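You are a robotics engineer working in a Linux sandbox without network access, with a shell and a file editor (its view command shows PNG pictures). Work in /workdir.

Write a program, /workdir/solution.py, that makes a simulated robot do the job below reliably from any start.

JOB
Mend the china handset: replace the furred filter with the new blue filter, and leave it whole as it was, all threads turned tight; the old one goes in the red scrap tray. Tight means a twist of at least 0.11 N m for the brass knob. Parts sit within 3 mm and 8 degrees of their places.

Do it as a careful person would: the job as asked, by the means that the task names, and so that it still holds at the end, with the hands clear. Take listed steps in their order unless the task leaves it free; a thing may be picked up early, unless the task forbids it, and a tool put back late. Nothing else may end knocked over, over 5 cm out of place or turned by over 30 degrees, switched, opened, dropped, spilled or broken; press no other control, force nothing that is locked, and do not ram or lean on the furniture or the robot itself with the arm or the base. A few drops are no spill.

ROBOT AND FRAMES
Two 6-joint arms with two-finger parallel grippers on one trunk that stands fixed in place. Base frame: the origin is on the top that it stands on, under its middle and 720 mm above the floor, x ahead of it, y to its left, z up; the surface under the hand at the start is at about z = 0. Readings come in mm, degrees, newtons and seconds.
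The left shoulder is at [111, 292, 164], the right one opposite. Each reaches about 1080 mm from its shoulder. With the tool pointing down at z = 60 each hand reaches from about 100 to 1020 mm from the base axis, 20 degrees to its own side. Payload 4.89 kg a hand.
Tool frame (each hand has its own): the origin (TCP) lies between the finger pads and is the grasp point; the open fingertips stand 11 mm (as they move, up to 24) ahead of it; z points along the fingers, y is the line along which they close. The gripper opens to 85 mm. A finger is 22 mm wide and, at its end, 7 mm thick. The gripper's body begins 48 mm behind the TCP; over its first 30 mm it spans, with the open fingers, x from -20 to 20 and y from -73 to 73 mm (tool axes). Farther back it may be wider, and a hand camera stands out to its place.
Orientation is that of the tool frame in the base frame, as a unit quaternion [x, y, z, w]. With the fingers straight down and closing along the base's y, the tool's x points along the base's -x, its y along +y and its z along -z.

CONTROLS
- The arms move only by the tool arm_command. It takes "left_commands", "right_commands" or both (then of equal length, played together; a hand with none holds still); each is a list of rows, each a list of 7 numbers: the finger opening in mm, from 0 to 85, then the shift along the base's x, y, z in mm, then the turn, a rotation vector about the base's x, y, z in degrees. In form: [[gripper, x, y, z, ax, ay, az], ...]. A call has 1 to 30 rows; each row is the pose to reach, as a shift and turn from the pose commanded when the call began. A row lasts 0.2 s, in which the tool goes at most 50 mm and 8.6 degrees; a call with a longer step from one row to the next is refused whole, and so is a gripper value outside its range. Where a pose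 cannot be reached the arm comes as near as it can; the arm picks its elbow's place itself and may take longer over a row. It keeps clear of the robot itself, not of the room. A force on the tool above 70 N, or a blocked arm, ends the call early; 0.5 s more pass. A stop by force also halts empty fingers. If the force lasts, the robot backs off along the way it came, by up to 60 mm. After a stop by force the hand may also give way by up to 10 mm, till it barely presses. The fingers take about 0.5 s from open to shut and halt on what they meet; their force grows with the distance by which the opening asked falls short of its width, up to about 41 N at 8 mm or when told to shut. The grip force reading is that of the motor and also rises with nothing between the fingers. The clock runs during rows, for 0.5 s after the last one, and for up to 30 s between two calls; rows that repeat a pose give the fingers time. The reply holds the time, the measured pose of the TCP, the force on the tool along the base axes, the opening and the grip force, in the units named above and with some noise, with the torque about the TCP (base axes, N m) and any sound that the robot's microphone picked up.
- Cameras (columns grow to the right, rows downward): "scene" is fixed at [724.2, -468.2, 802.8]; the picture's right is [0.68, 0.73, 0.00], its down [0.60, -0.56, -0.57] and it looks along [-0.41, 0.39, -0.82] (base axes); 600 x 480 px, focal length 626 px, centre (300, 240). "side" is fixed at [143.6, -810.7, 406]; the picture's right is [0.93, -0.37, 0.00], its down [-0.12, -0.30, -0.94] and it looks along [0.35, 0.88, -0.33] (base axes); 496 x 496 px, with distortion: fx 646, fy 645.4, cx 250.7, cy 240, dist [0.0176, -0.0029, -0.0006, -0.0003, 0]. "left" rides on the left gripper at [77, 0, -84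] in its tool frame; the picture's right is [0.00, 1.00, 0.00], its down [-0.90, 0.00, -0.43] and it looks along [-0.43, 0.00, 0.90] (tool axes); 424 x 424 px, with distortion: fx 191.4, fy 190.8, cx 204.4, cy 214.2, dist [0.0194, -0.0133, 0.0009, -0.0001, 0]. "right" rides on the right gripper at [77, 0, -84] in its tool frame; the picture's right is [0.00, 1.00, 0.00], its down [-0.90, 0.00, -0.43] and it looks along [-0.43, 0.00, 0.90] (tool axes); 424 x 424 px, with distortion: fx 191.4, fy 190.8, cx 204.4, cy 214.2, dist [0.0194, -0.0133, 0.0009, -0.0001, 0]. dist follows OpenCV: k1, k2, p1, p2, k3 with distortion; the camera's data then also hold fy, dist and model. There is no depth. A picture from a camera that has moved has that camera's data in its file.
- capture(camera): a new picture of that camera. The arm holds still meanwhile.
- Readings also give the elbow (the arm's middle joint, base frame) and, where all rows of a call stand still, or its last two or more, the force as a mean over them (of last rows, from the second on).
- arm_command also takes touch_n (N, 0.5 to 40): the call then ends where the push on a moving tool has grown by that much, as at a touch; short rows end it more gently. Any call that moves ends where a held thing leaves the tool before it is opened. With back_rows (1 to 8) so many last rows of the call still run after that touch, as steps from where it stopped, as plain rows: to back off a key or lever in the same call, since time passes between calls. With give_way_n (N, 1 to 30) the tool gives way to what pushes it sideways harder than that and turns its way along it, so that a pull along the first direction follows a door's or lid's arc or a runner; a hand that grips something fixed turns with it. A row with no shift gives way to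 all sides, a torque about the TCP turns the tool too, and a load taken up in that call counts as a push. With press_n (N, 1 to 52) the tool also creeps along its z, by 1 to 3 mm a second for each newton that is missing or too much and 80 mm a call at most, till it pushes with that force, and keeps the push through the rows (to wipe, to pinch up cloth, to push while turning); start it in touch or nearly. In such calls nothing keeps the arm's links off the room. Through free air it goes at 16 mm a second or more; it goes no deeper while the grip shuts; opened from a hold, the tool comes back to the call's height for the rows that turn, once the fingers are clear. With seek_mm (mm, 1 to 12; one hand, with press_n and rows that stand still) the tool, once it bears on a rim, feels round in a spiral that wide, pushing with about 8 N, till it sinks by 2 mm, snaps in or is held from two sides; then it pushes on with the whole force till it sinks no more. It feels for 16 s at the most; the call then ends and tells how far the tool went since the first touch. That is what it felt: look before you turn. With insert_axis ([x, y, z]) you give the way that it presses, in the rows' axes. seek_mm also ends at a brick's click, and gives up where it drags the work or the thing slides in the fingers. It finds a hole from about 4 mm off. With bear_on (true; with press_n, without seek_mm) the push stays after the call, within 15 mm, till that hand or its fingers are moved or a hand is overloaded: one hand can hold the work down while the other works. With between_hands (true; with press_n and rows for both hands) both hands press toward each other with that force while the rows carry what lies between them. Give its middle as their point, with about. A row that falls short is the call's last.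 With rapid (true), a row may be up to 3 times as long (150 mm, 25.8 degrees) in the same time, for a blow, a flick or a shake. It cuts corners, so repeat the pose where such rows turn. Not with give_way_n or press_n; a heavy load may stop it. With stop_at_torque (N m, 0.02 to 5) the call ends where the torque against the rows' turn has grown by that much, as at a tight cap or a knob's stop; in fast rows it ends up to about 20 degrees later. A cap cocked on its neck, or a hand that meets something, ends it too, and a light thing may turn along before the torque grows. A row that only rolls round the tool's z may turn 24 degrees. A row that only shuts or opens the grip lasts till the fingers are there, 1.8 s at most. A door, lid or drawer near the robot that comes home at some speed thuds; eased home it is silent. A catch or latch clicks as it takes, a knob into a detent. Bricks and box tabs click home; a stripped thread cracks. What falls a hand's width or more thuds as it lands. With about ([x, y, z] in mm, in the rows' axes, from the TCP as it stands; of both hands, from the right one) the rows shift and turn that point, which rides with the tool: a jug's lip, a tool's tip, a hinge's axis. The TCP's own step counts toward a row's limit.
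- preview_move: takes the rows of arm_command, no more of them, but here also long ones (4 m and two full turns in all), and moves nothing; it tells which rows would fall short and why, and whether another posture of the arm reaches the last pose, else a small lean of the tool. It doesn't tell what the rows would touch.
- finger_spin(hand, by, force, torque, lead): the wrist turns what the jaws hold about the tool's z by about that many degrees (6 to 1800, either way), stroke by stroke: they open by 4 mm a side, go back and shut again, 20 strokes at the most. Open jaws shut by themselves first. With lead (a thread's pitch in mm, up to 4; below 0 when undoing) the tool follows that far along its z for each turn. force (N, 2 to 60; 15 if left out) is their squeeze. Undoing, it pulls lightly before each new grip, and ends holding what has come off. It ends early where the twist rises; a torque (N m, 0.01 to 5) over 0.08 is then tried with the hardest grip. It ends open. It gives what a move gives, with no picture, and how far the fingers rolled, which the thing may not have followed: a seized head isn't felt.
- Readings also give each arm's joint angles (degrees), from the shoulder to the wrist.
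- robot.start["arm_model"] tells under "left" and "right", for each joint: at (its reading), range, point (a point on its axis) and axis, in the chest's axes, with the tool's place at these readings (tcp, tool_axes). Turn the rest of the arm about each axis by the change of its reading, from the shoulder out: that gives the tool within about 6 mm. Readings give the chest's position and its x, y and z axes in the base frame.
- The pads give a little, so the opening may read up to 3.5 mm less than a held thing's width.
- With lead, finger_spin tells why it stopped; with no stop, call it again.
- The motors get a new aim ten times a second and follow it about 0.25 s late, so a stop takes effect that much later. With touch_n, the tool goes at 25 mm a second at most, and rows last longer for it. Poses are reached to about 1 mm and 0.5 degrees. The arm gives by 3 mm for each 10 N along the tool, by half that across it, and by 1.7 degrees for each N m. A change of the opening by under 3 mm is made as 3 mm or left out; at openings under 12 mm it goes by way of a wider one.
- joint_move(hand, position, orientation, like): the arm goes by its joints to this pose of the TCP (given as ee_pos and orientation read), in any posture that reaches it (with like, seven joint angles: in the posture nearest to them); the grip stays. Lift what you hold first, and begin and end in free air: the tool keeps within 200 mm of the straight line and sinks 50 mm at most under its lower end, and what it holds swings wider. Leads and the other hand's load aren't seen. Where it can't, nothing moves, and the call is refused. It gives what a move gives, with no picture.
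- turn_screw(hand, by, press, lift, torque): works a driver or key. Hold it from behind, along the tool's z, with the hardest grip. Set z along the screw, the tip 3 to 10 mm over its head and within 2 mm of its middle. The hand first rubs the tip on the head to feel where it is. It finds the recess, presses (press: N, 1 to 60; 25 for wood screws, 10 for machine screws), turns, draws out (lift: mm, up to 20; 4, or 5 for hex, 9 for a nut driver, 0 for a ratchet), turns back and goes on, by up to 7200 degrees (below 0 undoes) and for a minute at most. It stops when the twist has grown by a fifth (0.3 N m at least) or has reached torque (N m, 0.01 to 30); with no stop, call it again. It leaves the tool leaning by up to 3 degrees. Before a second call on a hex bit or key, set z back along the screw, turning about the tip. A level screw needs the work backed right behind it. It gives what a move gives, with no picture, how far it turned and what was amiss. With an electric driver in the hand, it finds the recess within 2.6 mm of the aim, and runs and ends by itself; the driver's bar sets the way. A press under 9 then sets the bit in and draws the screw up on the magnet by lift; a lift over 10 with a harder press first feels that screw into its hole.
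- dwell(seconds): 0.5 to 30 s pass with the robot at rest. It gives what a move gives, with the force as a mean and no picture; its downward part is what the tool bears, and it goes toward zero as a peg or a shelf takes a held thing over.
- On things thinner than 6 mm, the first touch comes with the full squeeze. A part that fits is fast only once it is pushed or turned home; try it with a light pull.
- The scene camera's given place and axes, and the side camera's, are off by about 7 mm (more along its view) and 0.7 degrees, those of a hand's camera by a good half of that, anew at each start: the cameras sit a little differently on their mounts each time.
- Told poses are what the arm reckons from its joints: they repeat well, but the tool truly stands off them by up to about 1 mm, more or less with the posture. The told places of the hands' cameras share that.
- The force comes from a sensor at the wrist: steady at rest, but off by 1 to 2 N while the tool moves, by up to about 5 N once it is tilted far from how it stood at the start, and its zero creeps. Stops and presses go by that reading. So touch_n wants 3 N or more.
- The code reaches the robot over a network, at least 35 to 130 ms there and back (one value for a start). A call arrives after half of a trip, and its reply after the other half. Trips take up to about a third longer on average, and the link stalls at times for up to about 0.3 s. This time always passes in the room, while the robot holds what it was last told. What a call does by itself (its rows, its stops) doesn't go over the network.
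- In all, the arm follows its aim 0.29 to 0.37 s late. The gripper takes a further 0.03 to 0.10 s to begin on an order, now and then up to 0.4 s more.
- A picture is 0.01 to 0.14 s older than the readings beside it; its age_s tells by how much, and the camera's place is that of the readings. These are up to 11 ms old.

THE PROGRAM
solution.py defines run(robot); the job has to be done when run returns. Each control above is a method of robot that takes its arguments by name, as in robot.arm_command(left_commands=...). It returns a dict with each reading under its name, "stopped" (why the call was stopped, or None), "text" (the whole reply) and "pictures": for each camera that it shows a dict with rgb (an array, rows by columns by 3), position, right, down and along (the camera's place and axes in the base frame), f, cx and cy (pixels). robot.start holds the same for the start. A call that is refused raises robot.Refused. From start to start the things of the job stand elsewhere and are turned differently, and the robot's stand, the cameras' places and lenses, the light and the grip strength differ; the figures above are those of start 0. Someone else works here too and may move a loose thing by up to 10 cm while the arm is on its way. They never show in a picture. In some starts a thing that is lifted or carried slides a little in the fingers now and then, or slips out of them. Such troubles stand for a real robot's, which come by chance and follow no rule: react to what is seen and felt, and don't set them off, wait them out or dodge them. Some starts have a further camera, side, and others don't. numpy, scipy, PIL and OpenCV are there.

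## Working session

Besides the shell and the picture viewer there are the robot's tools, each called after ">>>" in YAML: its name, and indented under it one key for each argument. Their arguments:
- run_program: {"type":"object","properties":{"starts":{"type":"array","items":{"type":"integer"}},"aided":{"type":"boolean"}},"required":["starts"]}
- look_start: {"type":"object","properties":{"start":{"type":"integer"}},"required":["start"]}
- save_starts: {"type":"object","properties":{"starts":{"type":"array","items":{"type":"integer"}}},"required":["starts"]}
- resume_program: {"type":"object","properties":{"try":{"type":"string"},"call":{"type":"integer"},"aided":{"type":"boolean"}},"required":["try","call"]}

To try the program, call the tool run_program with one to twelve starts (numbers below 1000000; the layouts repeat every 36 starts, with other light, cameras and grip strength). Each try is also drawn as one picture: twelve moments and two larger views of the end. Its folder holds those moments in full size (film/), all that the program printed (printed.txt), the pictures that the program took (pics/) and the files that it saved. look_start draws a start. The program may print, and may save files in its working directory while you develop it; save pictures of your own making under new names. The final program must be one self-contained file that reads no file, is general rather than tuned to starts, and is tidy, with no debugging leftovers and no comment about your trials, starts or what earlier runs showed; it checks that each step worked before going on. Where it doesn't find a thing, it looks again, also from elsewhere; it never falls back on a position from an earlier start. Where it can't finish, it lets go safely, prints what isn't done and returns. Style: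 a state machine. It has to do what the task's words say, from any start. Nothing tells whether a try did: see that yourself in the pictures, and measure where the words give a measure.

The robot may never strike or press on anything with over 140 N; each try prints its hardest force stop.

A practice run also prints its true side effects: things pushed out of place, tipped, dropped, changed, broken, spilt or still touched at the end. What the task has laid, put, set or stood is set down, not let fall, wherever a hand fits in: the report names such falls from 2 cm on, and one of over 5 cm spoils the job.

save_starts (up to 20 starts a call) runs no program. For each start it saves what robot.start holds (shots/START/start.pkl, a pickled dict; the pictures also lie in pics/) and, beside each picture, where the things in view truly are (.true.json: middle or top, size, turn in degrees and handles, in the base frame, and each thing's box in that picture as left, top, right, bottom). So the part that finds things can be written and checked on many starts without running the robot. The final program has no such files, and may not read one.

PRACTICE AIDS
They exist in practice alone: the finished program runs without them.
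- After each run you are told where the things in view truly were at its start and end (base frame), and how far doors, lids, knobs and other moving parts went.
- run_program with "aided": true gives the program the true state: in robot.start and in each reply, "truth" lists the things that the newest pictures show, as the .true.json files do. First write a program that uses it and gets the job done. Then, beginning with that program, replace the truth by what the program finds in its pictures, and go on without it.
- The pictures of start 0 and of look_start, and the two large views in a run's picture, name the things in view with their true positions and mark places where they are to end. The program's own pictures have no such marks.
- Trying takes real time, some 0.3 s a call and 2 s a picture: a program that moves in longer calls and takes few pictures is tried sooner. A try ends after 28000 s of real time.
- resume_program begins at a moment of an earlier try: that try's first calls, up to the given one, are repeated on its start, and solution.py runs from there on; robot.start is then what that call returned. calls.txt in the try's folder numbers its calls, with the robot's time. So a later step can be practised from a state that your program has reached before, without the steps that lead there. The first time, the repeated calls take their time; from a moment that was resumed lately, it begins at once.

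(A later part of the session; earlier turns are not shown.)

>>> run_program:
  starts: [377,378,379,380,381,382,383,384,385,386,387,388]

```text
start 377: the program ran to its end; ended at 977 s after 342 calls; force stops 0; side effects: none; picture: runs/031_start377/film.png
truly, at the start (base frame, mm): china handset body middle [248.0, -80.0, 33.0], turned -90.0 degrees; blue filter middle [243.0, 188.0, 9.0], turned -53.0 degrees; spray rose middle [248.0, -8.0, 42.0], turned -90.0 degrees; brass knob middle [248.0, -8.0, 64.0], turned -90.0 degrees; scrap top [274.0, -370.0, 4.0], turned -64.0 degrees; cleaning sponge middle [600.0, 80.0, 277.0]; tile sponge middle [600.0, -40.0, 277.0]; bathroom cleaner spray middle [611.0, 200.0, 374.0], turned -180.0 degrees; bathroom cleaner trigger middle [643.0, 200.0, 437.0], turned to -0.0 degrees (shut 0.0, open 22.0); handset leaflet middle [526.0, -381.0, 133.0], turned -82.0 degrees; glass cleaner spray middle [611.0, 330.0, 374.0], turned -180.0 degrees; red scrap tray middle [274.0, -370.0, 8.0], turned -64.0 degrees
truly, at the end (base frame, mm): china handset body middle [248.0, -80.0, 33.0], turned -89.0 degrees; blue filter middle [243.0, 188.0, 9.0], turned -53.0 degrees; green swirl disc middle [247.0, -8.0, 40.0], turned -89.0 degrees; black nozzle disc middle [247.0, -8.0, 49.0], turned -89.0 degrees; spray rose middle [170.0, 110.0, 16.0], turned 146.0 degrees; brass knob middle [327.0, 22.0, 7.0], turned -89.0 degrees; furred filter middle [247.0, -8.0, 31.0], turned -89.0 degrees; scrap top [274.0, -370.0, 4.0], turned -64.0 degrees; white spares tray middle [282.0, 203.0, 8.0], turned -113.0 degrees; handset leaflet middle [526.0, -381.0, 133.0], turned -82.0 degrees; red scrap tray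 middle [274.0, -370.0, 8.0], turned -64.0 degrees; tile sponge middle [600.0, -40.0, 277.0]; cleaning sponge middle [600.0, 80.0, 277.0]; bathroom cleaner spray middle [611.0, 200.0, 374.0], turned -180.0 degrees; glass cleaner spray middle [611.0, 330.0, 374.0], turned -180.0 degrees
truly, parts that move: bathroom cleaner trigger turns from 0 (shut) to 22 (open) degrees: -0 at the start, -0 to -0 on the way, -0 at the end
strip: the spray rose has slipped out of the fingers
recover: the spray rose was not found
recover: the spray rose was not found
recover: the spray rose was not found
recover: the spray rose was not found
recover: the spray rose was not found
recover: the spray rose was not found
Not done: scrapping the furred filter, fitting the blue filter, fitting the spray rose, fitting the brass knob, tightening the knob, the last check

start 378: the program ran to its end; ended at 734 s after 238 calls; force stops 0; side effects: none; picture: runs/031_start378/film.png
truly, at the start (base frame, mm): china handset body middle [298.0, -30.0, 33.0], turned -90.0 degrees; blue filter middle [340.0, 265.0, 9.0], turned -50.0 degrees; spray rose middle [298.0, 42.0, 42.0], turned -90.0 degrees; brass knob middle [298.0, 42.0, 64.0], turned -90.0 degrees; scrap top [305.0, -344.0, 4.0], turned -122.0 degrees; bathroom cleaner spray middle [661.0, 250.0, 374.0], turned -180.0 degrees; cleaning sponge middle [650.0, 130.0, 277.0]; tile sponge middle [650.0, 10.0, 277.0]; glass cleaner spray middle [661.0, 380.0, 374.0], turned -180.0 degrees; handset leaflet middle [587.0, -280.0, 133.0], turned -98.0 degrees; red scrap tray middle [305.0, -344.0, 8.0], turned -122.0 degrees; white spares tray middle [348.0, 284.0, 8.0], turned -94.0 degrees
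truly, at the end (base frame, mm): china handset body middle [300.0, -29.0, 33.0], turned -90.0 degrees; blue filter middle [300.0, 43.0, 31.0], turned -50.0 degrees; spray rose middle [300.0, 43.0, 42.0], turned -91.0 degrees; brass knob middle [300.0, 42.0, 64.0], turned -101.0 degrees; furred filter middle [316.0, -340.0, 9.0], turned -72.0 degrees; scrap top [305.0, -344.0, 4.0], turned -122.0 degrees; red scrap tray middle [305.0, -344.0, 8.0], turned -122.0 degrees; glass cleaner spray middle [661.0, 380.0, 374.0], turned -180.0 degrees; white spares tray middle [348.0, 284.0, 8.0], turned -94.0 degrees; handset leaflet middle [587.0, -280.0, 133.0], turned -98.0 degrees; bathroom cleaner spray middle [661.0, 250.0, 374.0], turned -180.0 degrees; cleaning sponge middle [650.0, 130.0, 277.0]
The handset is mended, and the furred filter lies in the scrap tray.

start 379: the program ran to its end; ended at 773 s after 259 calls; force stops 0; side effects: none; picture: runs/031_start379/film.png
truly, at the start (base frame, mm): china handset body middle [248.0, -80.0, 33.0], turned -90.0 degrees; blue filter middle [189.0, 159.0, 5.0], turned 174.0 degrees; spray rose middle [248.0, -8.0, 42.0], turned -90.0 degrees; brass knob middle [248.0, -8.0, 64.0], turned -90.0 degrees; scrap top [281.0, -319.0, 4.0], turned -90.0 degrees; cleaning sponge middle [600.0, 80.0, 277.0]; tile sponge middle [600.0, -40.0, 277.0]; bathroom cleaner spray middle [611.0, 200.0, 374.0], turned -180.0 degrees; handset leaflet middle [526.0, -383.0, 133.0], turned -93.0 degrees; glass cleaner spray middle [611.0, 330.0, 374.0], turned -180.0 degrees; red scrap tray middle [281.0, -319.0, 8.0], turned -90.0 degrees
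truly, at the end (base frame, mm): china handset body middle [249.0, -80.0, 33.0], turned -88.0 degrees; spray rose middle [246.0, -9.0, 42.0], turned -89.0 degrees; brass knob middle [246.0, -8.0, 64.0], turned -106.0 degrees; furred filter middle [300.0, -309.0, 9.0], turned -64.0 degrees; scrap top [281.0, -319.0, 4.0], turned -90.0 degrees; handset leaflet middle [526.0, -383.0, 133.0], turned -93.0 degrees; red scrap tray middle [281.0, -319.0, 8.0], turned -90.0 degrees; white spares tray middle [307.0, 229.0, 8.0], turned -108.0 degrees; tile sponge middle [600.0, -40.0, 277.0]; cleaning sponge middle [600.0, 80.0, 277.0]
The handset is mended, and the furred filter lies in the scrap tray.

start 380: the program ran to its end; ended at 758 s after 253 calls; force stops 0; side effects: none; picture: runs/031_start380/film.png
truly, at the start (base frame, mm): china handset body middle [248.0, -80.0, 33.0], turned -90.0 degrees; blue filter middle [198.0, 237.0, 5.0], turned 119.0 degrees; spray rose middle [248.0, -8.0, 42.0], turned -90.0 degrees; brass knob middle [248.0, -8.0, 64.0], turned -90.0 degrees; scrap top [248.0, -398.0, 4.0], turned -79.0 degrees; cleaning sponge middle [600.0, 80.0, 277.0]; tile sponge middle [600.0, -40.0, 277.0]; bathroom cleaner spray middle [611.0, 200.0, 374.0], turned -180.0 degrees; handset leaflet middle [519.0, -382.0, 133.0], turned -99.0 degrees; red scrap tray middle [248.0, -398.0, 8.0], turned -79.0 degrees
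truly, at the end (base frame, mm): china handset body middle [251.0, -81.0, 33.0], turned -89.0 degrees; blue filter middle [248.0, -9.0, 31.0], turned 119.0 degrees; spray rose middle [249.0, -9.0, 42.0], turned -86.0 degrees; brass knob middle [249.0, -9.0, 64.0], turned -101.0 degrees; furred filter middle [269.0, -396.0, 9.0], turned -82.0 degrees; scrap top [248.0, -398.0, 4.0], turned -79.0 degrees; handset leaflet middle [519.0, -382.0, 133.0], turned -99.0 degrees; red scrap tray middle [248.0, -398.0, 8.0], turned -79.0 degrees; bathroom cleaner spray middle [611.0, 200.0, 374.0], turned -180.0 degrees; white spares tray middle [307.0, 215.0, 8.0], turned -97.0 degrees; tile sponge middle [600.0, -40.0, 277.0]; cleaning sponge middle [600.0, 80.0, 277.0]
The handset is mended, and the furred filter lies in the scrap tray.

start 381: the program ran to its end; ended at 742 s after 243 calls; force stops 0; side effects: none; picture: runs/031_start381/film.png
truly, at the start (base frame, mm): china handset body middle [198.0, -130.0, 33.0], turned -90.0 degrees; blue filter middle [206.0, 154.0, 9.0], turned -166.0 degrees; spray rose middle [198.0, -58.0, 42.0], turned -90.0 degrees; brass knob middle [198.0, -58.0, 64.0], turned -90.0 degrees; scrap top [235.0, -409.0, 4.0], turned -113.0 degrees; tile sponge middle [550.0, -90.0, 277.0]; cleaning sponge middle [550.0, 30.0, 277.0]; bathroom cleaner spray middle [561.0, 150.0, 374.0], turned -180.0 degrees; handset leaflet middle [490.0, -392.0, 133.0], turned -83.0 degrees; white spares tray middle [200.0, 112.0, 8.0], turned -84.0 degrees; red scrap tray middle [235.0, -409.0, 8.0], turned -113.0 degrees
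truly, at the end (base frame, mm): china handset body middle [199.0, -130.0, 33.0], turned -90.0 degrees; blue filter middle [199.0, -58.0, 31.0], turned -97.0 degrees; spray rose middle [199.0, -58.0, 42.0], turned -92.0 degrees; brass knob middle [199.0, -58.0, 64.0], turned -108.0 degrees; furred filter middle [256.0, -408.0, 9.0], turned -86.0 degrees; scrap top [235.0, -409.0, 4.0], turned -113.0 degrees; handset leaflet middle [490.0, -392.0, 133.0], turned -83.0 degrees; red scrap tray middle [235.0, -409.0, 8.0], turned -113.0 degrees; tile sponge middle [550.0, -90.0, 277.0]; bathroom cleaner spray middle [561.0, 150.0, 374.0], turned -180.0 degrees; cleaning sponge middle [550.0, 30.0, 277.0]
The handset is mended, and the furred filter lies in the scrap tray.

start 382: the program ran to its end; ended at 738 s after 255 calls; force stops 0; side effects: none; picture: runs/031_start382/film.png
truly, at the start (base frame, mm): china handset body middle [298.0, -30.0, 33.0], turned -90.0 degrees; blue filter middle [251.0, 282.0, 5.0], turned 144.0 degrees; spray rose middle [298.0, 42.0, 42.0], turned -90.0 degrees; brass knob middle [298.0, 42.0, 64.0], turned -90.0 degrees; scrap top [287.0, -277.0, 4.0], turned -110.0 degrees; cleaning sponge middle [650.0, 130.0, 277.0]; bathroom cleaner spray middle [661.0, 250.0, 374.0], turned -180.0 degrees; tile sponge middle [650.0, 10.0, 277.0]; handset leaflet middle [579.0, -325.0, 133.0], turned -100.0 degrees; glass cleaner spray middle [661.0, 380.0, 374.0], turned -180.0 degrees; white spares tray middle [357.0, 206.0, 8.0], turned -84.0 degrees
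truly, at the end (base frame, mm): china handset body middle [298.0, -29.0, 33.0], turned -89.0 degrees; blue filter middle [297.0, 42.0, 31.0], turned 146.0 degrees; spray rose middle [296.0, 42.0, 42.0], turned -89.0 degrees; brass knob middle [296.0, 42.0, 64.0], turned -103.0 degrees; furred filter middle [287.0, -276.0, 9.0], turned -89.0 degrees; scrap top [287.0, -277.0, 4.0], turned -110.0 degrees; red scrap tray middle [287.0, -277.0, 8.0], turned -110.0 degrees; handset leaflet middle [579.0, -325.0, 133.0], turned -100.0 degrees; white spares tray middle [357.0, 206.0, 8.0], turned -84.0 degrees; cleaning sponge middle [650.0, 130.0, 277.0]
The handset is mended, and the furred filter lies in the scrap tray.

start 383: the program ran to its end; ended at 737 s after 246 calls; force stops 0; side effects: none; picture: runs/031_start383/film.png
truly, at the start (base frame, mm): china handset body middle [198.0, -130.0, 33.0], turned -90.0 degrees; blue filter middle [148.0, 148.0, 5.0], turned 143.0 degrees; spray rose middle [198.0, -58.0, 42.0], turned -90.0 degrees; brass knob middle [198.0, -58.0, 64.0], turned -90.0 degrees; scrap top [209.0, -444.0, 4.0], turned -84.0 degrees; cleaning sponge middle [550.0, 30.0, 277.0]; tile sponge middle [550.0, -90.0, 277.0]; bathroom cleaner spray middle [561.0, 150.0, 374.0], turned -180.0 degrees; handset leaflet middle [486.0, -402.0, 133.0], turned -81.0 degrees; glass cleaner spray middle [561.0, 280.0, 374.0], turned -180.0 degrees; red scrap tray middle [209.0, -444.0, 8.0], turned -84.0 degrees; white spares tray middle [257.0, 191.0, 8.0], turned -91.0 degrees
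truly, at the end (base frame, mm): china handset body middle [200.0, -129.0, 33.0], turned -89.0 degrees; blue filter middle [199.0, -58.0, 31.0], turned 143.0 degrees; spray rose middle [199.0, -57.0, 42.0], turned -89.0 degrees; brass knob middle [199.0, -57.0, 64.0], turned -111.0 degrees; furred filter middle [228.0, -445.0, 9.0], turned -98.0 degrees; scrap top [209.0, -444.0, 4.0], turned -84.0 degrees; glass cleaner spray middle [561.0, 280.0, 374.0], turned -180.0 degrees; handset leaflet middle [486.0, -402.0, 133.0], turned -81.0 degrees; glass cleaner trigger middle [593.0, 280.0, 437.0], turned to -0.0 degrees (shut 0.0, open 22.0); tile sponge middle [550.0, -90.0, 277.0]; red scrap tray middle [209.0, -444.0, 8.0], turned -84.0 degrees; bathroom cleaner spray middle [561.0, 150.0, 374.0], turned -180.0 degrees; white spares tray middle [257.0, 191.0, 8.0], turned -91.0 degrees; cleaning sponge middle [550.0, 30.0, 277.0]
truly, parts that move: glass cleaner trigger turns from 0 (shut) to 22 (open) degrees: -0 at the start, -0 to -0 on the way, -0 at the end
The handset is mended, and the furred filter lies in the scrap tray.

start 384: the program ran to its end; ended at 1852 s after 478 calls; force stops 1, the hardest at 70 N; side effects: none; picture: runs/031_start384/film.png
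truly, at the start (base frame, mm): china handset body middle [198.0, -130.0, 33.0], turned -90.0 degrees; blue filter middle [222.0, 152.0, 9.0], turned 158.0 degrees; spray rose middle [198.0, -58.0, 42.0], turned -90.0 degrees; brass knob middle [198.0, -58.0, 64.0], turned -90.0 degrees; scrap top [224.0, -381.0, 4.0], turned -82.0 degrees; cleaning sponge middle [550.0, 30.0, 277.0]; tile sponge middle [550.0, -90.0, 277.0]; bathroom cleaner spray middle [561.0, 150.0, 374.0], turned -180.0 degrees; glass cleaner spray middle [561.0, 280.0, 374.0], turned -180.0 degrees; handset leaflet middle [489.0, -390.0, 133.0], turned -82.0 degrees; white spares tray middle [258.0, 158.0, 8.0], turned -60.0 degrees
truly, at the end (base frame, mm): china handset body middle [198.0, -129.0, 33.0], turned -89.0 degrees; blue filter middle [196.0, -58.0, 31.0], turned 133.0 degrees; spray rose middle [196.0, -58.0, 42.0], turned -89.0 degrees; brass knob middle [196.0, -58.0, 64.0], turned -141.0 degrees; furred filter middle [244.0, -377.0, 9.0], turned -77.0 degrees; scrap top [224.0, -381.0, 4.0], turned -82.0 degrees; handset leaflet middle [489.0, -390.0, 133.0], turned -82.0 degrees; red scrap tray middle [224.0, -381.0, 8.0], turned -82.0 degrees; guest towel middle [531.0, 683.0, 341.0], its own corners [[543.0, 546.0, 218.0], [556.0, 817.0, 226.0], [522.0, 815.0, 224.0], [514.0, 550.0, 228.0]], 12% lying open; tile sponge middle [550.0, -90.0, 277.0]; bathroom cleaner spray middle [561.0, 150.0, 374.0], turned -180.0 degrees; white spares tray middle [258.0, 158.0, 8.0], turned -60.0 degrees; cleaning sponge middle [550.0, 30.0, 277.0]
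The handset is mended, and the furred filter lies in the scrap tray.

start 385: the program ran to its end; ended at 838 s after 303 calls; force stops 0; side effects: none; picture: runs/031_start385/film.png
truly, at the start (base frame, mm): china handset body middle [248.0, -80.0, 33.0], turned -90.0 degrees; blue filter middle [263.0, 262.0, 9.0], turned 101.0 degrees; spray rose middle [248.0, -8.0, 42.0], turned -90.0 degrees; brass knob middle [248.0, -8.0, 64.0], turned -90.0 degrees; scrap top [266.0, -378.0, 4.0], turned -127.0 degrees; tile sponge middle [600.0, -40.0, 277.0]; cleaning sponge middle [600.0, 80.0, 277.0]; bathroom cleaner spray middle [611.0, 200.0, 374.0], turned -180.0 degrees; handset leaflet middle [541.0, -406.0, 133.0], turned -94.0 degrees; glass cleaner spray middle [611.0, 330.0, 374.0], turned -180.0 degrees; red scrap tray middle [266.0, -378.0, 8.0], turned -127.0 degrees
truly, at the end (base frame, mm): china handset body middle [249.0, -80.0, 33.0], turned -88.0 degrees; blue filter middle [247.0, -8.0, 31.0], turned 105.0 degrees; spray rose middle [247.0, -9.0, 42.0], turned -89.0 degrees; brass knob middle [247.0, -8.0, 64.0], turned -88.0 degrees; furred filter middle [286.0, -374.0, 9.0], turned -77.0 degrees; scrap top [266.0, -378.0, 4.0], turned -127.0 degrees; glass cleaner spray middle [611.0, 330.0, 374.0], turned -180.0 degrees; handset leaflet middle [541.0, -406.0, 133.0], turned -94.0 degrees; red scrap tray middle [266.0, -378.0, 8.0], turned -127.0 degrees; bathroom cleaner spray middle [611.0, 200.0, 374.0], turned -180.0 degrees; white spares tray middle [254.0, 234.0, 8.0], turned -99.0 degrees; guest towel middle [581.0, 733.0, 341.0], its own corners [[593.0, 596.0, 218.0], [606.0, 867.0, 226.0], [572.0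, 865.0, 224.0], [564.0, 600.0, 228.0]], 12% lying open; tile sponge middle [600.0, -40.0, 277.0]; cleaning sponge middle [600.0, 80.0, 277.0]
The handset is mended, and the furred filter lies in the scrap tray.

start 386: the program ran to its end; ended at 750 s after 239 calls; force stops 0; side effects: none; picture: runs/031_start386/film.png
truly, at the start (base frame, mm): china handset body middle [298.0, -30.0, 33.0], turned -90.0 degrees; blue filter middle [307.0, 319.0, 9.0], turned -8.0 degrees; spray rose middle [298.0, 42.0, 42.0], turned -90.0 degrees; brass knob middle [298.0, 42.0, 64.0], turned -90.0 degrees; scrap top [309.0, -268.0, 4.0], turned -92.0 degrees; bathroom cleaner spray middle [661.0, 250.0, 374.0], turned -180.0 degrees; bathroom cleaner trigger middle [693.0, 250.0, 437.0], turned to -0.0 degrees (shut 0.0, open 22.0); cleaning sponge middle [650.0, 130.0, 277.0]; glass cleaner spray middle [661.0, 380.0, 374.0], turned -180.0 degrees; tile sponge middle [650.0, 10.0, 277.0]; glass cleaner trigger middle [693.0, 380.0, 437.0], turned to -0.0 degrees (shut 0.0, open 22.0); handset leaflet middle [602.0, -334.0, 133.0], turned -94.0 degrees; red scrap tray middle [309.0, -268.0, 8.0], turned -92.0 degrees
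truly, at the end (base frame, mm): china handset body middle [298.0, -29.0, 33.0], turned -90.0 degrees; blue filter middle [297.0, 43.0, 31.0], turned 57.0 degrees; spray rose middle [297.0, 43.0, 42.0], turned -90.0 degrees; brass knob middle [297.0, 43.0, 64.0], turned -111.0 degrees; furred filter middle [310.0, -267.0, 9.0], turned -90.0 degrees; scrap top [309.0, -268.0, 4.0], turned -92.0 degrees; red scrap tray middle [309.0, -268.0, 8.0], turned -92.0 degrees; glass cleaner spray middle [661.0, 380.0, 374.0], turned -180.0 degrees; white spares tray middle [317.0, 283.0, 8.0], turned -83.0 degrees; handset leaflet middle [602.0, -334.0, 133.0], turned -94.0 degrees; bathroom cleaner spray middle [661.0, 250.0, 374.0], turned -180.0 degrees; glass cleaner trigger middle [693.0, 380.0, 437.0], turned to -0.0 degrees (shut 0.0, open 22.0); bathroom cleaner trigger middle [693.0, 250.0, 437.0], turned to -0.0 degrees (shut 0.0, open 22.0); cleaning sponge middle [650.0, 130.0, 277.0]
truly, parts that move: bathroom cleaner trigger turns from 0 (shut) to 22 (open) degrees: -0 at the start, -0 to -0 on the way, -0 at the end; glass cleaner trigger turns from 0 (shut) to 22 (open) degrees: -0 at the start, -0 to -0 on the way, -0 at the end
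The handset is mended, and the furred filter lies in the scrap tray.

start 387: the program ran to its end; ended at 729 s after 240 calls; force stops 0; side effects: none; picture: runs/031_start387/film.png
truly, at the start (base frame, mm): china handset body middle [298.0, -30.0, 33.0], turned -90.0 degrees; blue filter middle [322.0, 292.0, 9.0], turned -54.0 degrees; spray rose middle [298.0, 42.0, 42.0], turned -90.0 degrees; brass knob middle [298.0, 42.0, 64.0], turned -90.0 degrees; scrap top [284.0, -358.0, 4.0], turned -117.0 degrees; cleaning sponge middle [650.0, 130.0, 277.0]; bathroom cleaner spray middle [661.0, 250.0, 374.0], turned -180.0 degrees; tile sponge middle [650.0, 10.0, 277.0]; glass cleaner spray middle [661.0, 380.0, 374.0], turned -180.0 degrees; handset leaflet middle [578.0, -319.0, 133.0], turned -100.0 degrees; white spares tray middle [301.0, 264.0, 8.0], turned -115.0 degrees; red scrap tray middle [284.0, -358.0, 8.0], turned -117.0 degrees
truly, at the end (base frame, mm): china handset body middle [299.0, -30.0, 33.0], turned -90.0 degrees; blue filter middle [299.0, 42.0, 31.0], turned -95.0 degrees; spray rose middle [299.0, 42.0, 42.0], turned -91.0 degrees; brass knob middle [299.0, 42.0, 64.0], turned -107.0 degrees; furred filter middle [304.0, -352.0, 9.0], turned -74.0 degrees; scrap top [284.0, -358.0, 4.0], turned -117.0 degrees; red scrap tray middle [284.0, -358.0, 8.0], turned -117.0 degrees; glass cleaner spray middle [661.0, 380.0, 374.0], turned -180.0 degrees; handset leaflet middle [578.0, -319.0, 133.0], turned -100.0 degrees; white spares tray middle [301.0, 264.0, 8.0], turned -115.0 degrees; bathroom cleaner spray middle [661.0, 250.0, 374.0], turned -180.0 degrees; cleaning sponge middle [650.0, 130.0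, 277.0]
The handset is mended, and the furred filter lies in the scrap tray.

start 388: the program ran to its end; ended at 737 s after 239 calls; force stops 0; side effects: none; picture: runs/031_start388/film.png
truly, at the start (base frame, mm): china handset body middle [248.0, -80.0, 33.0], turned -90.0 degrees; blue filter middle [199.0, 178.0, 5.0], turned 165.0 degrees; spray rose middle [248.0, -8.0, 42.0], turned -90.0 degrees; brass knob middle [248.0, -8.0, 64.0], turned -90.0 degrees; scrap top [253.0, -397.0, 4.0], turned -106.0 degrees; tile sponge middle [600.0, -40.0, 277.0]; cleaning sponge middle [600.0, 80.0, 277.0]; bathroom cleaner spray middle [611.0, 200.0, 374.0], turned -180.0 degrees; handset leaflet middle [529.0, -384.0, 133.0], turned -85.0 degrees; glass cleaner spray middle [611.0, 330.0, 374.0], turned -180.0 degrees
truly, at the end (base frame, mm): china handset body middle [250.0, -80.0, 33.0], turned -88.0 degrees; spray rose middle [247.0, -8.0, 42.0], turned -88.0 degrees; brass knob middle [247.0, -8.0, 64.0], turned -102.0 degrees; furred filter middle [276.0, -395.0, 9.0], turned -82.0 degrees; scrap top [253.0, -397.0, 4.0], turned -106.0 degrees; glass cleaner spray middle [611.0, 330.0, 374.0], turned -180.0 degrees; handset leaflet middle [529.0, -384.0, 133.0], turned -85.0 degrees; red scrap tray middle [253.0, -397.0, 8.0], turned -106.0 degrees; bathroom cleaner spray middle [611.0, 200.0, 374.0], turned -180.0 degrees; white spares tray middle [286.0, 185.0, 8.0], turned -69.0 degrees; guest towel middle [581.0, 733.0, 341.0], its own corners [[593.0, 596.0, 218.0], [606.0, 867.0, 226.0], [572.0, 865.0, 224.0], [564.0, 600.0, 228.0]], 12% lying open; tile sponge middle [600.0, -40.0, 277.0]; cleaning sponge middle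 [600.0, 80.0, 277.0]
The handset is mended, and the furred filter lies in the scrap tray.
```

```bash
cd /workdir && md5sum solution.py dev/final_b.py && ls runs | tail -15 && cat runs/031_start377/printed.txt && cat runs/031_start384/printed.txt
```

```text
f8f6977f229aab3a7a9253e95b036266  solution.py
f8f6977f229aab3a7a9253e95b036266  dev/final_b.py
029_start375
029_start376
030_start355
031_start377
031_start378
031_start379
031_start380
031_start381
031_start382
031_start383
031_start384
031_start385
031_start386
031_start387
031_start388
strip: the spray rose has slipped out of the fingers
recover: the spray rose was not found
recover: the spray rose was not found
recover: the spray rose was not found
recover: the spray rose was not found
recover: the spray rose was not found
recover: the spray rose was not found
Not done: scrapping the furred filter, fitting the blue filter, fitting the spray rose, fitting the brass knob, tightening the knob, the last check
The handset is mended, and the furred filter lies in the scrap tray.
```

```bash
cd /workdir && ls runs/031_start377 runs/031_start377/film && ls runs/031_start377/pics | tail -40
```

```text
runs/031_start377:
calls.txt
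film
film.png
pics
printed.txt
solution.py

runs/031_start377/film:
00_0s.png
01_27s.png
02_43s.png
03_69s.png
04_92s.png
05_244s.png
06_337s.png
07_419s.png
08_535s.png
09_674s.png
10_797s.png
11_977s.png
340_left.json
340_left.png
343_left.json
343_left.png
345_left.json
345_left.png
348_left.json
348_left.png
350_left.json
350_left.png
354_left.json
354_left.png
356_left.json
356_left.png
358_left.json
358_left.png
360_left.json
360_left.png
362_left.json
362_left.png
364_left.json
364_left.png
366_left.json
366_left.png
368_left.json
368_left.png
370_left.json
370_left.png
372_left.json
372_left.png
374_left.json
374_left.png
376_left.json
376_left.png
378_left.json
378_left.png
380_left.json
380_left.png
382_left.json
382_left.png
```

View /workdir/runs/031_start377/film.png

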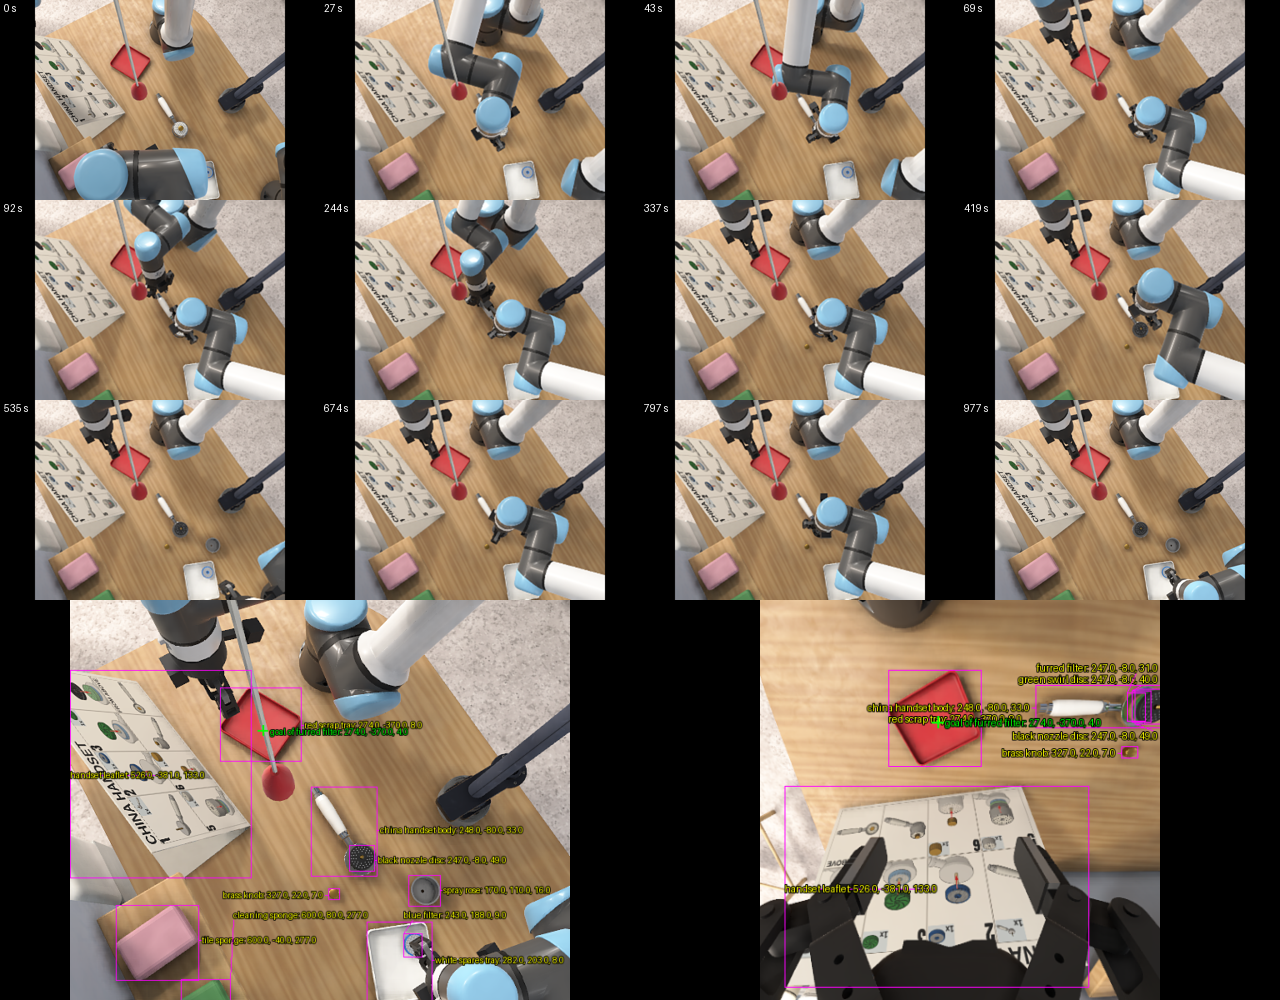

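```bash
cd /workdir && cat src/d_job.py
```

```text
# ---------------------------------------------------------------- handling

# From where to look for a thing: the TCP's shift from it, the TCP's height, and the range to search.
VIEWPOINTS = (((60, 0), 200, 150), ((40, 100), 240, 250), ((40, -100), 240, 250),
              ((-20, 200), 320, 450), ((-20, -200), 320, 450))
# Where to feel for the stud round the place at which it was seen.
PROBES = [radius * heading(angle) for radius, step in ((0, 360), (1.2, 60), (2.3, 30))
          for angle in range(0, 360, step)]


class Hands:
    """Looking for things and handling them; each skill raises Trouble unless it has worked."""

    def __init__(self, robot):
        self.left = Arm(robot, 'left', tray='white', rest=(350, 420, 300))
        self.right = Arm(robot, 'right', tray='red', rest=(340, -340, 300))
        self.bench = Bench()
        self.steadying = False    # the right hand is at the handle
        self.astray = {}          # parts that have left a hand, with that hand and the place

    def view_from(self, arm, point):
        if not self.steadying:
            (self.right if arm is self.left else self.left).withdraw()
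        arm.travel(self.bench.viewpoint(arm, point), attitude())
        return arm.look()

    def look_around(self, arm, near, name, spot):
        """Looks from ever farther round a place, till spot(view, reach) gives what is sought."""
        for shift, height, reach in VIEWPOINTS:
            found = spot(self.view_from(arm, at(near[:2] + shift, height)), reach)
            if found is not None:
                return found
        raise Trouble(f'the {name} was not found')

    def sight(self, arm, part, top, reach=15):
        seen = self.view_from(arm, at(top, TRAVEL_HEIGHT)).find(part, top, reach)
        return seen if seen and self.bench.may_lie(part, seen.top) else None

    def sight_on_stud(self, arm, part):
        top = part.seated(self.bench.head)
        view = self.view_from(arm, at(top, TRAVEL_HEIGHT))
        if part is OLD:     # its outline is lost against the flange, so its colour has to tell
            return Sighting(top, 1, level=True) if view.shows(part, top) else None
        return view.find(part, top, 8)

    def search(self, arm, part, near):
        """Looks round for a part, and checks each match from close by."""
        bench = self.bench

        def spot(view, reach):
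            for blob in [blob for blob in view.blobs(part, near, reach) if bench.may_lie(part, blob.top)][:2]:
                top = blob.top if part in bench.stack else bench.resting(part, blob.top)
                seen = self.sight(arm, part, view.slide(blob.top, top[2]), 25)
                if seen:
                    return seen
            return None

        return self.look_around(arm, near, part.name, spot)

    def find_tray(self, arm):
        """Finds the tray on the arm's side, and measures it from right above."""
        known = self.bench.trays.get(arm.tray)
        near = known.centre if known else self.bench.head + [30, math.copysign(280, arm.base[1]), 0]

        def spot(view, reach):
            tray = view.tray(arm.tray, near, reach)
            if tray and apart(tray.centre, view.position) > 40:
                shift, height, _ = VIEWPOINTS[0]
                return self.view_from(arm, at(tray.centre[:2] + shift, height)).tray(arm.tray, tray.centre, 40)
            return tray

        self.bench.trays[arm.tray] = self.look_around(arm, near, f'{arm.tray} tray', spot)
        return self.bench.trays[arm.tray]

    def note_handset(self, view, seen):
        self.bench.head = at(seen.top, 0)
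        handle = None if self.steadying else view.handle(self.bench.head)
        if handle is not None:
            self.bench.bearing = handle

    def find_head(self, arm):
        marker = self.bench.marker
        top = marker.seated(self.bench.head)
        seen = self.sight(arm, marker, top) or self.search(arm, marker, top)
        self.note_handset(arm.view, seen)
        if abs(self.bench.turn_due(marker, seen)) > SPIN_PLAY:
            self.bench.askew = marker
        return seen

    def watch_head(self):
        """Checks on the handset from where the left hand stands, and gives the picture."""
        bench, view = self.bench, self.left.look()
        seen = view.find(bench.marker, bench.marker.seated(bench.head), 15)
        if not seen:
            raise Trouble('the handset is not where it was')
        self.note_handset(view, seen)
        return view

    def calibrate(self, arm):
        """Finds how a hand's camera sits on its mount, from four views of the rose."""
        views, tops = [], []
        self.find_head(arm)
        top = ROSE.seated(self.bench.head)
        for yaw, shift, height in ((0, 60, 220), (-90, 20, 105), (0, 0, 105), (90, 20, 105)):
            arm.travel(at(top + shift * heading(yaw), height), attitude(yaw))
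            views.append(arm.look())
            seen = views[-1].find(ROSE, top, 30)
            if not seen:
                raise Trouble('the rose was lost from view')
            tops.append(views[-1].face(ROSE, seen.top).top)
        arm.mount, self.bench.head = fit_mount(views, tops, top[2])

    def grasp(self, arm, part, top, grip=Grip()):
        """Comes down on a part from above and shuts the fingers; tells whether they have it."""
        tcp = grip.tcp(part, top)
        arm.grip, arm.opening = grip, 2 * (part.radius + grip.gap)
        arm.move(tcp + (part.height + 8) * UP, tcp, att=grip.att, step=8, touch_n=6)
        if arm.pos[2] < tcp[2] + 2:
            arm.fingers(2 * part.radius - FULL_SQUEEZE)
        if arm.grips(part.radius):
            return True
        arm.fingers(2 * (part.radius + grip.gap))
        arm.rise()
        return False

    def take_off(self, arm):
        """Grips the uppermost disc on the stud."""
        bench, part = self.bench, self.bench.stack[-1]
        seen = self.find_head(arm)
        bench.spins.setdefault(part, seen.spin - bench.bearing)
        top = seen.top if part is bench.askew else part.seated(bench.head)
        if not self.grasp(arm, part, top):
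            raise Trouble(f'the fingers have missed the {part.name}')
        arm.take(bench.stack.pop(), top - part.height * UP)

    def pick_up(self, arm, part):
        """Grips a loose part; tells whether squarely enough to fit it."""
        bench, failed = self.bench, []
        for _ in range(6):
            top = bench.loose[part]
            arm.travel(bench.viewpoint(arm, at(top, TRAVEL_HEIGHT)), attitude())
            reachable = (grip for grip in bench.grips(arm, part, failed)[:20] if arm.can_reach(
                grip.att, at(grip.tcp(part, top), TRAVEL_HEIGHT), grip.tcp(part, top)))
            grip = next(reachable, None)
            if not grip:
                raise Trouble(f'the {part.name} is out of reach')
            near = top - 55 * tool_axis(grip.att) + grip.offset * heading(grip.yaw)
            arm.travel(at(near, TRAVEL_HEIGHT), grip.att, 2 * (part.radius + 10))
            arm.move(near, step=20)
            seen = arm.look().find(part, bench.resting(part, top), 20)
            if not seen:
                bench.loose[part] = self.search(arm, part, bench.resting(part, top)).top
                self.find_tray(arm)
            elif apart(seen.top, top) > grip.gap / 2:
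                bench.loose[part] = seen.top
            elif self.grasp(arm, part, seen.top, grip):
                arm.take(part, seen.top - part.height * UP)
                del bench.loose[part]
                return seen.level and not grip.lean and not grip.offset
            else:
                failed.append(grip)
        raise Trouble(f'the {part.name} could not be picked up')

    def carry(self, arm, place, att):
        """Takes the load over to a place, no higher than what lies below it needs."""
        def above(point):
            return at(point, 42 + 32 * ramp(apart(point, self.bench.head), 135, 95))

        way = np.linspace(arm.foot, place, 2 + int(apart(arm.foot, place) / 35))
        if not (arm.bring(above(way[0]), step=10) and arm.bring(*map(above, way[1:]), att=att)):
            raise Trouble(f'the {arm.load.name} did not get through: {arm.stopped or "out of reach"}')

    def lower(self, arm, place, att):
        """Carries the load to a place and lowers it to a touch; tells whether that is on the ground."""
        ground = self.bench.floor(place) + arm.load.radius * sine(np.hypot(*att[1:]))
        self.carry(arm, place, att)
        if arm.bring(at(place, ground + 8), step=5, touch_n=6):
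            arm.bring(at(place, -6), step=2.5, touch_n=4)
        return arm.foot[2] < ground + 5

    def let_go(self, arm):
        self.astray[arm.load] = arm, arm.foot
        opening, arm.load = 2 * (arm.load.radius + Grip.gap), None
        arm.fingers(opening)

    def park(self, arm):
        """Sets the load down on the table; on another spot if it meets something at the first."""
        grip = Grip(arm.grip.yaw if arm.grip.lean else 0, arm.grip.lean, arm.grip.offset)
        spot = self.bench.free_spot(arm, arm.load, grip)
        if not self.lower(arm, spot, grip.att):
            self.lower(arm, self.bench.free_spot(arm, arm.load, grip, [spot]), grip.att)
        self.let_go(arm)

    def spot_on_head(self, arm, part):
        """Looks from all sides for a part that has landed on the head or leans against it."""
        bench = self.bench
        top = bench.marker.seated(bench.head) + part.height * UP
        for yaw in (0, -60, 60, -120, 120, -180):
            if bench.allows(arm, top, Grip(yaw)):
                arm.travel(at(top, TRAVEL_HEIGHT + 10), attitude(yaw))
                view = arm.look()
                seen = view.find_aslant(part, top, 60) if part.period else view.find(part, top, ROSE.radius)
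                if seen:
                    return seen if seen.tilt > 10 or seen.top[2] > part.height + 10 else None
        return None

    def lay_flat(self, arm, part):
        """Takes a fallen part from the head and sets it on the table; gives its sighting there, or None."""
        seen = self.spot_on_head(arm, part)
        if not seen:
            return None
        axis = leaning(seen.lean).apply(UP)
        middle = seen.top - axis * part.height / 2
        outward = bearing(axis if seen.tilt > 10 else middle - self.bench.head)
        grip = Grip(wrap(outward + 30, 180) - 30, gap=3)
        arm.travel(at(middle, TRAVEL_HEIGHT + 10), grip.att)
        if not self.grasp(arm, part, middle + part.height / 2 * UP, grip):
            return None
        arm.take(part, middle - (part.radius * sine(seen.tilt) + axis[2] * part.height / 2) * UP)
        arm.bring(arm.foot + 15 * axis, step=5)
        self.park(arm)
        return self.sight(arm, part, self.bench.resting(part, arm.foot), 30)

    def take_stock(self):
        """Finds out where the parts that have left the hands have come to rest."""
        bench = self.bench
        for part, (arm, near) in list(self.astray.items()):
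            seen = apart(near, bench.head) < 50 and self.sight_on_stud(arm, part)
            if seen:
                bench.stack.append(part)
                if not seen.level or abs(bench.turn_due(part, seen)) > SPIN_PLAY:
                    bench.askew = part
            else:
                top = bench.resting(part, near)
                seen = self.sight(arm, part, top) or (apart(near, bench.head) < 150 and self.lay_flat(arm, part))
                bench.loose[part] = (seen or self.search(arm, part, top)).top
            del self.astray[part]

    def check_knob(self):
        """Finds out whether the knob is really on the stud."""
        self.find_head(self.left)
        self.astray[self.bench.stack.pop()] = self.left, self.bench.head
        self.take_stock()

    def aim_at_stud(self):
        """Measures the load and the stud in one picture; gives the stud's place and the attitude to fit with."""
        bench, arm, part = self.bench, self.left, self.left.load
        view = self.watch_head()
        held = view.measure(part, arm.foot + part.height * UP)
        if not held or held.tilt > 5 or (part is KNOB and apart(held.top, arm.foot) > 2):
            raise Trouble(f'the {part.name} has shifted in the fingers')
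        arm.take(part, held.top - part.height * UP)
        stud = view.cylinder('brass', at(bench.head, STUD_SHOULDER), STUD_RADIUS, 6)
        if part in (NEW, SWIRL, NOZZLE) and stud.score > 0.6 and apart(stud.top, bench.head) < 2:
            bench.head = at((stud.top + bench.head) / 2, 0)
        return bench.head, attitude(bench.turn_due(part, held))

    def slip_on(self, stud, att):
        """Lowers the load over the stud, feeling round for its hole wherever it lands on the tip."""
        arm, part = self.left, self.left.load
        home, play = (part.seat + THREAD_LENGTH, 1.5) if part is KNOB else (part.seat, 5)
        for probe in PROBES:
            arm.bring(at(stud + probe, arm.foot[2]), att=att, step=15)
            if arm.bring(at(stud + probe, home - 6), step=1.5 if part is KNOB else 3, touch_n=5):
                raise Trouble(f'the {part.name} has not met the handset')
            if arm.foot[2] < home + play:
                return
            arm.bring(arm.foot + 6 * UP)
        raise Trouble(f'the {part.name} does not go over the stud')

    def steady_handle(self):
        """The right hand takes the handle, leaning away from the left one, whose camera watches."""
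        bench, arm = self.bench, self.right
        head, along = bench.head, bench.bearing
        backward = attitude(wrap(along + 180), 15, along)
        for outward in (0, 8, 15, 22):
            about_handle = Rotation.from_rotvec(-outward * heading(along), degrees=True)
            att = attitude_of(about_handle * rotation(backward), backward[0])
            axis = tool_axis(att)
            lowest = rotation(att).apply([[x, y, 0] for x in (-11, 11) for y in (-26, 26)])[:, 2].min()
            past_middle = min(6, (HANDLE_RADIUS + lowest - 1) / -axis[2])
            tcp = at(head + 132 * heading(along), HANDLE_RADIUS)
            tcp += axis * (past_middle - tips_ahead(2 * HANDLE_RADIUS))
            if arm.can_reach(att, tcp - 80 * axis, tcp + 8 * axis):
                break
        else:
            raise Trouble('the handle is out of reach')
        self.steadying = True
        arm.travel(tcp - 80 * axis, att, 38)
        self.watch_head()
        if apart(bench.head, head) > 4:
            raise Trouble('the handset has been moved')
        arm.go(tcp, step=20, touch_n=8)
        arm.fingers(0)
        if not arm.grips(HANDLE_RADIUS):
            raise Trouble('the fingers have missed the handle')

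    def release_handle(self):
        arm = self.right
        if self.steadying:
            arm.fingers(40)
            arm.move(arm.aim - max(0, TRAVEL_HEIGHT - arm.aim[2]) * tool_axis(arm.att))
            self.steadying = False

    def grasp_knob(self):
        self.find_head(self.left)
        self.steady_handle()
        self.watch_head()
        if not self.grasp(self.left, KNOB, KNOB.seated(self.bench.head)):
            raise Trouble('the fingers have missed the knob')

    def knob_resists(self):
        """Turns the knob on in small steps; tells whether it bears the twist that counts as tight."""
        arm, twists = self.left, [0]
        arm.opening = 34
        arm.go(Grip().tcp(KNOB, KNOB.seated(arm.aim)), att=attitude(30), pause=4)
        zero = arm.twist
        arm.fingers(0)
        while arm.grips(KNOB.radius) and len(twists) < 20 and min(twists[-2:]) < TIGHT_TWIST:
            arm.move(arm.aim, att=arm.att - attitude(4), pause=3)
            twists.append(arm.twist - zero)
        arm.fingers(34)
        return min(twists[-2:]) >= TIGHT_TWIST

    def free_hands(self):
        """Sets down what is still held, and opens the fingers."""
        for arm in (self.left, self.right):
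            if arm.load and arm.grips(arm.load.radius):
                try:
                    self.park(arm)
                except Trouble:
                    if arm.grips(arm.load.radius):
                        arm.bring(at(arm.foot, -6), step=3, touch_n=4)
            if arm.load:
                self.let_go(arm)
        if self.left.squeeze > 10:
            self.left.fingers(min(85., self.left.width + 2 * Grip.gap))
        self.left.rise()
        self.release_handle()
        self.right.rise()


# ---------------------------------------------------------------- the job

class Job(Hands):
    """The states of the job; after each, what is known of the bench decides on the next."""

    def __init__(self, robot):
        super().__init__(robot)
        self.surveyed = self.tight = self.inspected = False
        self.turned = 0       # how far the knob has been run down its thread

    def next_state(self):
        bench, stack = self.bench, self.bench.stack
        if not self.surveyed:
            return self.survey
        if stack != MENDED[:len(stack)] or bench.askew in stack:
            return {KNOB: self.unscrew, OLD: self.scrap}.get(stack[-1], self.strip)
        if not bench.scrapped:
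            return self.scrap
        if stack != MENDED:
            return self.fit
        if not self.tight:
            return self.tighten
        return None if self.inspected else self.inspect

    def survey(self):
        bench = self.bench
        for arm in (self.left, self.right):
            arm.rise(340)
            arm.go(np.minimum(arm.aim, [arm.rest[0], np.inf, np.inf]))
            arm.withdraw()
        bench.head = at(self.search(self.left, ROSE, ROSE.seated(bench.head)).top, 0)
        bench.far = bench.head[0] + FREE_AHEAD
        bench.bearing = self.look_around(self.left, bench.head, 'handle', lambda view, _: view.handle(bench.head))
        for arm in (self.right, self.left):
            self.calibrate(arm)
            self.find_tray(arm)
        bench.loose[NEW] = self.search(self.left, NEW, bench.resting(NEW, bench.trays['white'].centre)).top
        self.surveyed = True

    def unscrew(self):
        arm = self.left
        self.grasp_knob()
        for _ in range(6):
            arm.spin(by=-1800, force=30, lead=-THREAD_PITCH)
            if arm.stopped:
                break
        if not (arm.stopped and arm.grips(KNOB.radius) and arm.move(arm.aim + 6 * UP, step=3, touch_n=8)):
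            raise Trouble('the knob has not come off')
        tips = arm.pos + tool_axis(arm.att) * tips_ahead(2 * KNOB.radius)
        arm.take(self.bench.stack.pop(), tips - KNOB.grip * UP)
        self.park(arm)
        self.release_handle()
        self.take_stock()

    def strip(self):
        self.take_off(self.left)
        self.park(self.left)
        self.take_stock()

    def scrap(self):
        arm = self.right
        centre = self.find_tray(arm).centre
        if OLD in self.bench.stack:
            self.take_off(arm)
        else:
            self.pick_up(arm, OLD)
        outward = bearing(centre - arm.base)
        lacking = max(0, WRIST_CIRCLE + 5 - apart(centre, arm.base))
        shift = min(lacking, 20)
        lean = math.degrees(math.asin((lacking - shift) / WRIST))
        if not self.lower(arm, centre + shift * heading(outward), attitude(outward if lacking else 0, lean)):
            raise Trouble('something is in the way in the scrap tray')
        self.let_go(arm)
        self.take_stock()
        self.find_tray(arm)

    def fit(self):
        bench, arm = self.bench, self.left
        part, bench.askew = MENDED[len(bench.stack)], None
        self.right.withdraw()
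        if not self.pick_up(arm, part):
            self.park(arm)
            return self.take_stock()
        self.carry(arm, bench.head + [20 if part is KNOB else 35, 0, 0], attitude())
        if part is KNOB:
            self.watch_head()
            self.steady_handle()
        self.slip_on(*self.aim_at_stud())
        if part is KNOB:
            bench.stack.append(KNOB)
            arm.load, self.turned, self.tight = None, 0, False
        else:
            self.let_go(arm)
            self.take_stock()

    def tighten(self):
        arm = self.left
        if not arm.grips(KNOB.radius):
            self.grasp_knob()
        for _ in range(8):
            self.turned += arm.spin(by=720, force=25, lead=THREAD_PITCH, torque=0.2)
            if arm.stopped and self.knob_resists():
                self.tight = self.turned > 360 * (THREAD_LENGTH / THREAD_PITCH - 1)
                break
            arm.go(Grip().tcp(KNOB, KNOB.seated(arm.aim)) + 3 * THREAD_PITCH * UP)
        if not self.tight:
            self.bench.askew = KNOB
            raise Trouble('the knob has not run home on its thread')

    def inspect(self):
        self.free_hands()
        self.check_knob()
        self.astray[OLD] = self.right, self.bench.loose.pop(OLD)
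        self.take_stock()
        self.find_tray(self.right)
        self.right.withdraw()
        self.inspected = self.bench.stack == MENDED and self.bench.scrapped and not self.bench.askew

    def recover(self):
        self.free_hands()
        if self.surveyed:
            self.take_stock()
            if KNOB in self.bench.stack:
                self.check_knob()
            else:
                self.find_head(self.left)

    def not_done(self):
        steps = {'scrapping the furred filter': self.bench.scrapped,
                 **{f'fitting the {part.name}': part in self.bench.stack for part in MENDED},
                 'tightening the knob': self.tight, 'the last check': self.inspected}
        return [step for step, done in steps.items() if not done]


def run(robot):
    job, tries = Job(robot), Counter()
    state = job.next_state()
    while state:
        stage = state.__name__, len(job.bench.stack)
        tries[stage] += 1
        if tries[stage] > 6:
            with suppress(Trouble, robot.Refused):
                job.free_hands()
            print('Not done:', ', '.join(job.not_done()))
            return
        try:
            state()
            state = job.next_state()
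        except (Trouble, robot.Refused) as trouble:
            print(f'{state.__name__}: {trouble}')
            state = job.recover
    print('The handset is mended, and the furred filter lies in the scrap tray.')
```

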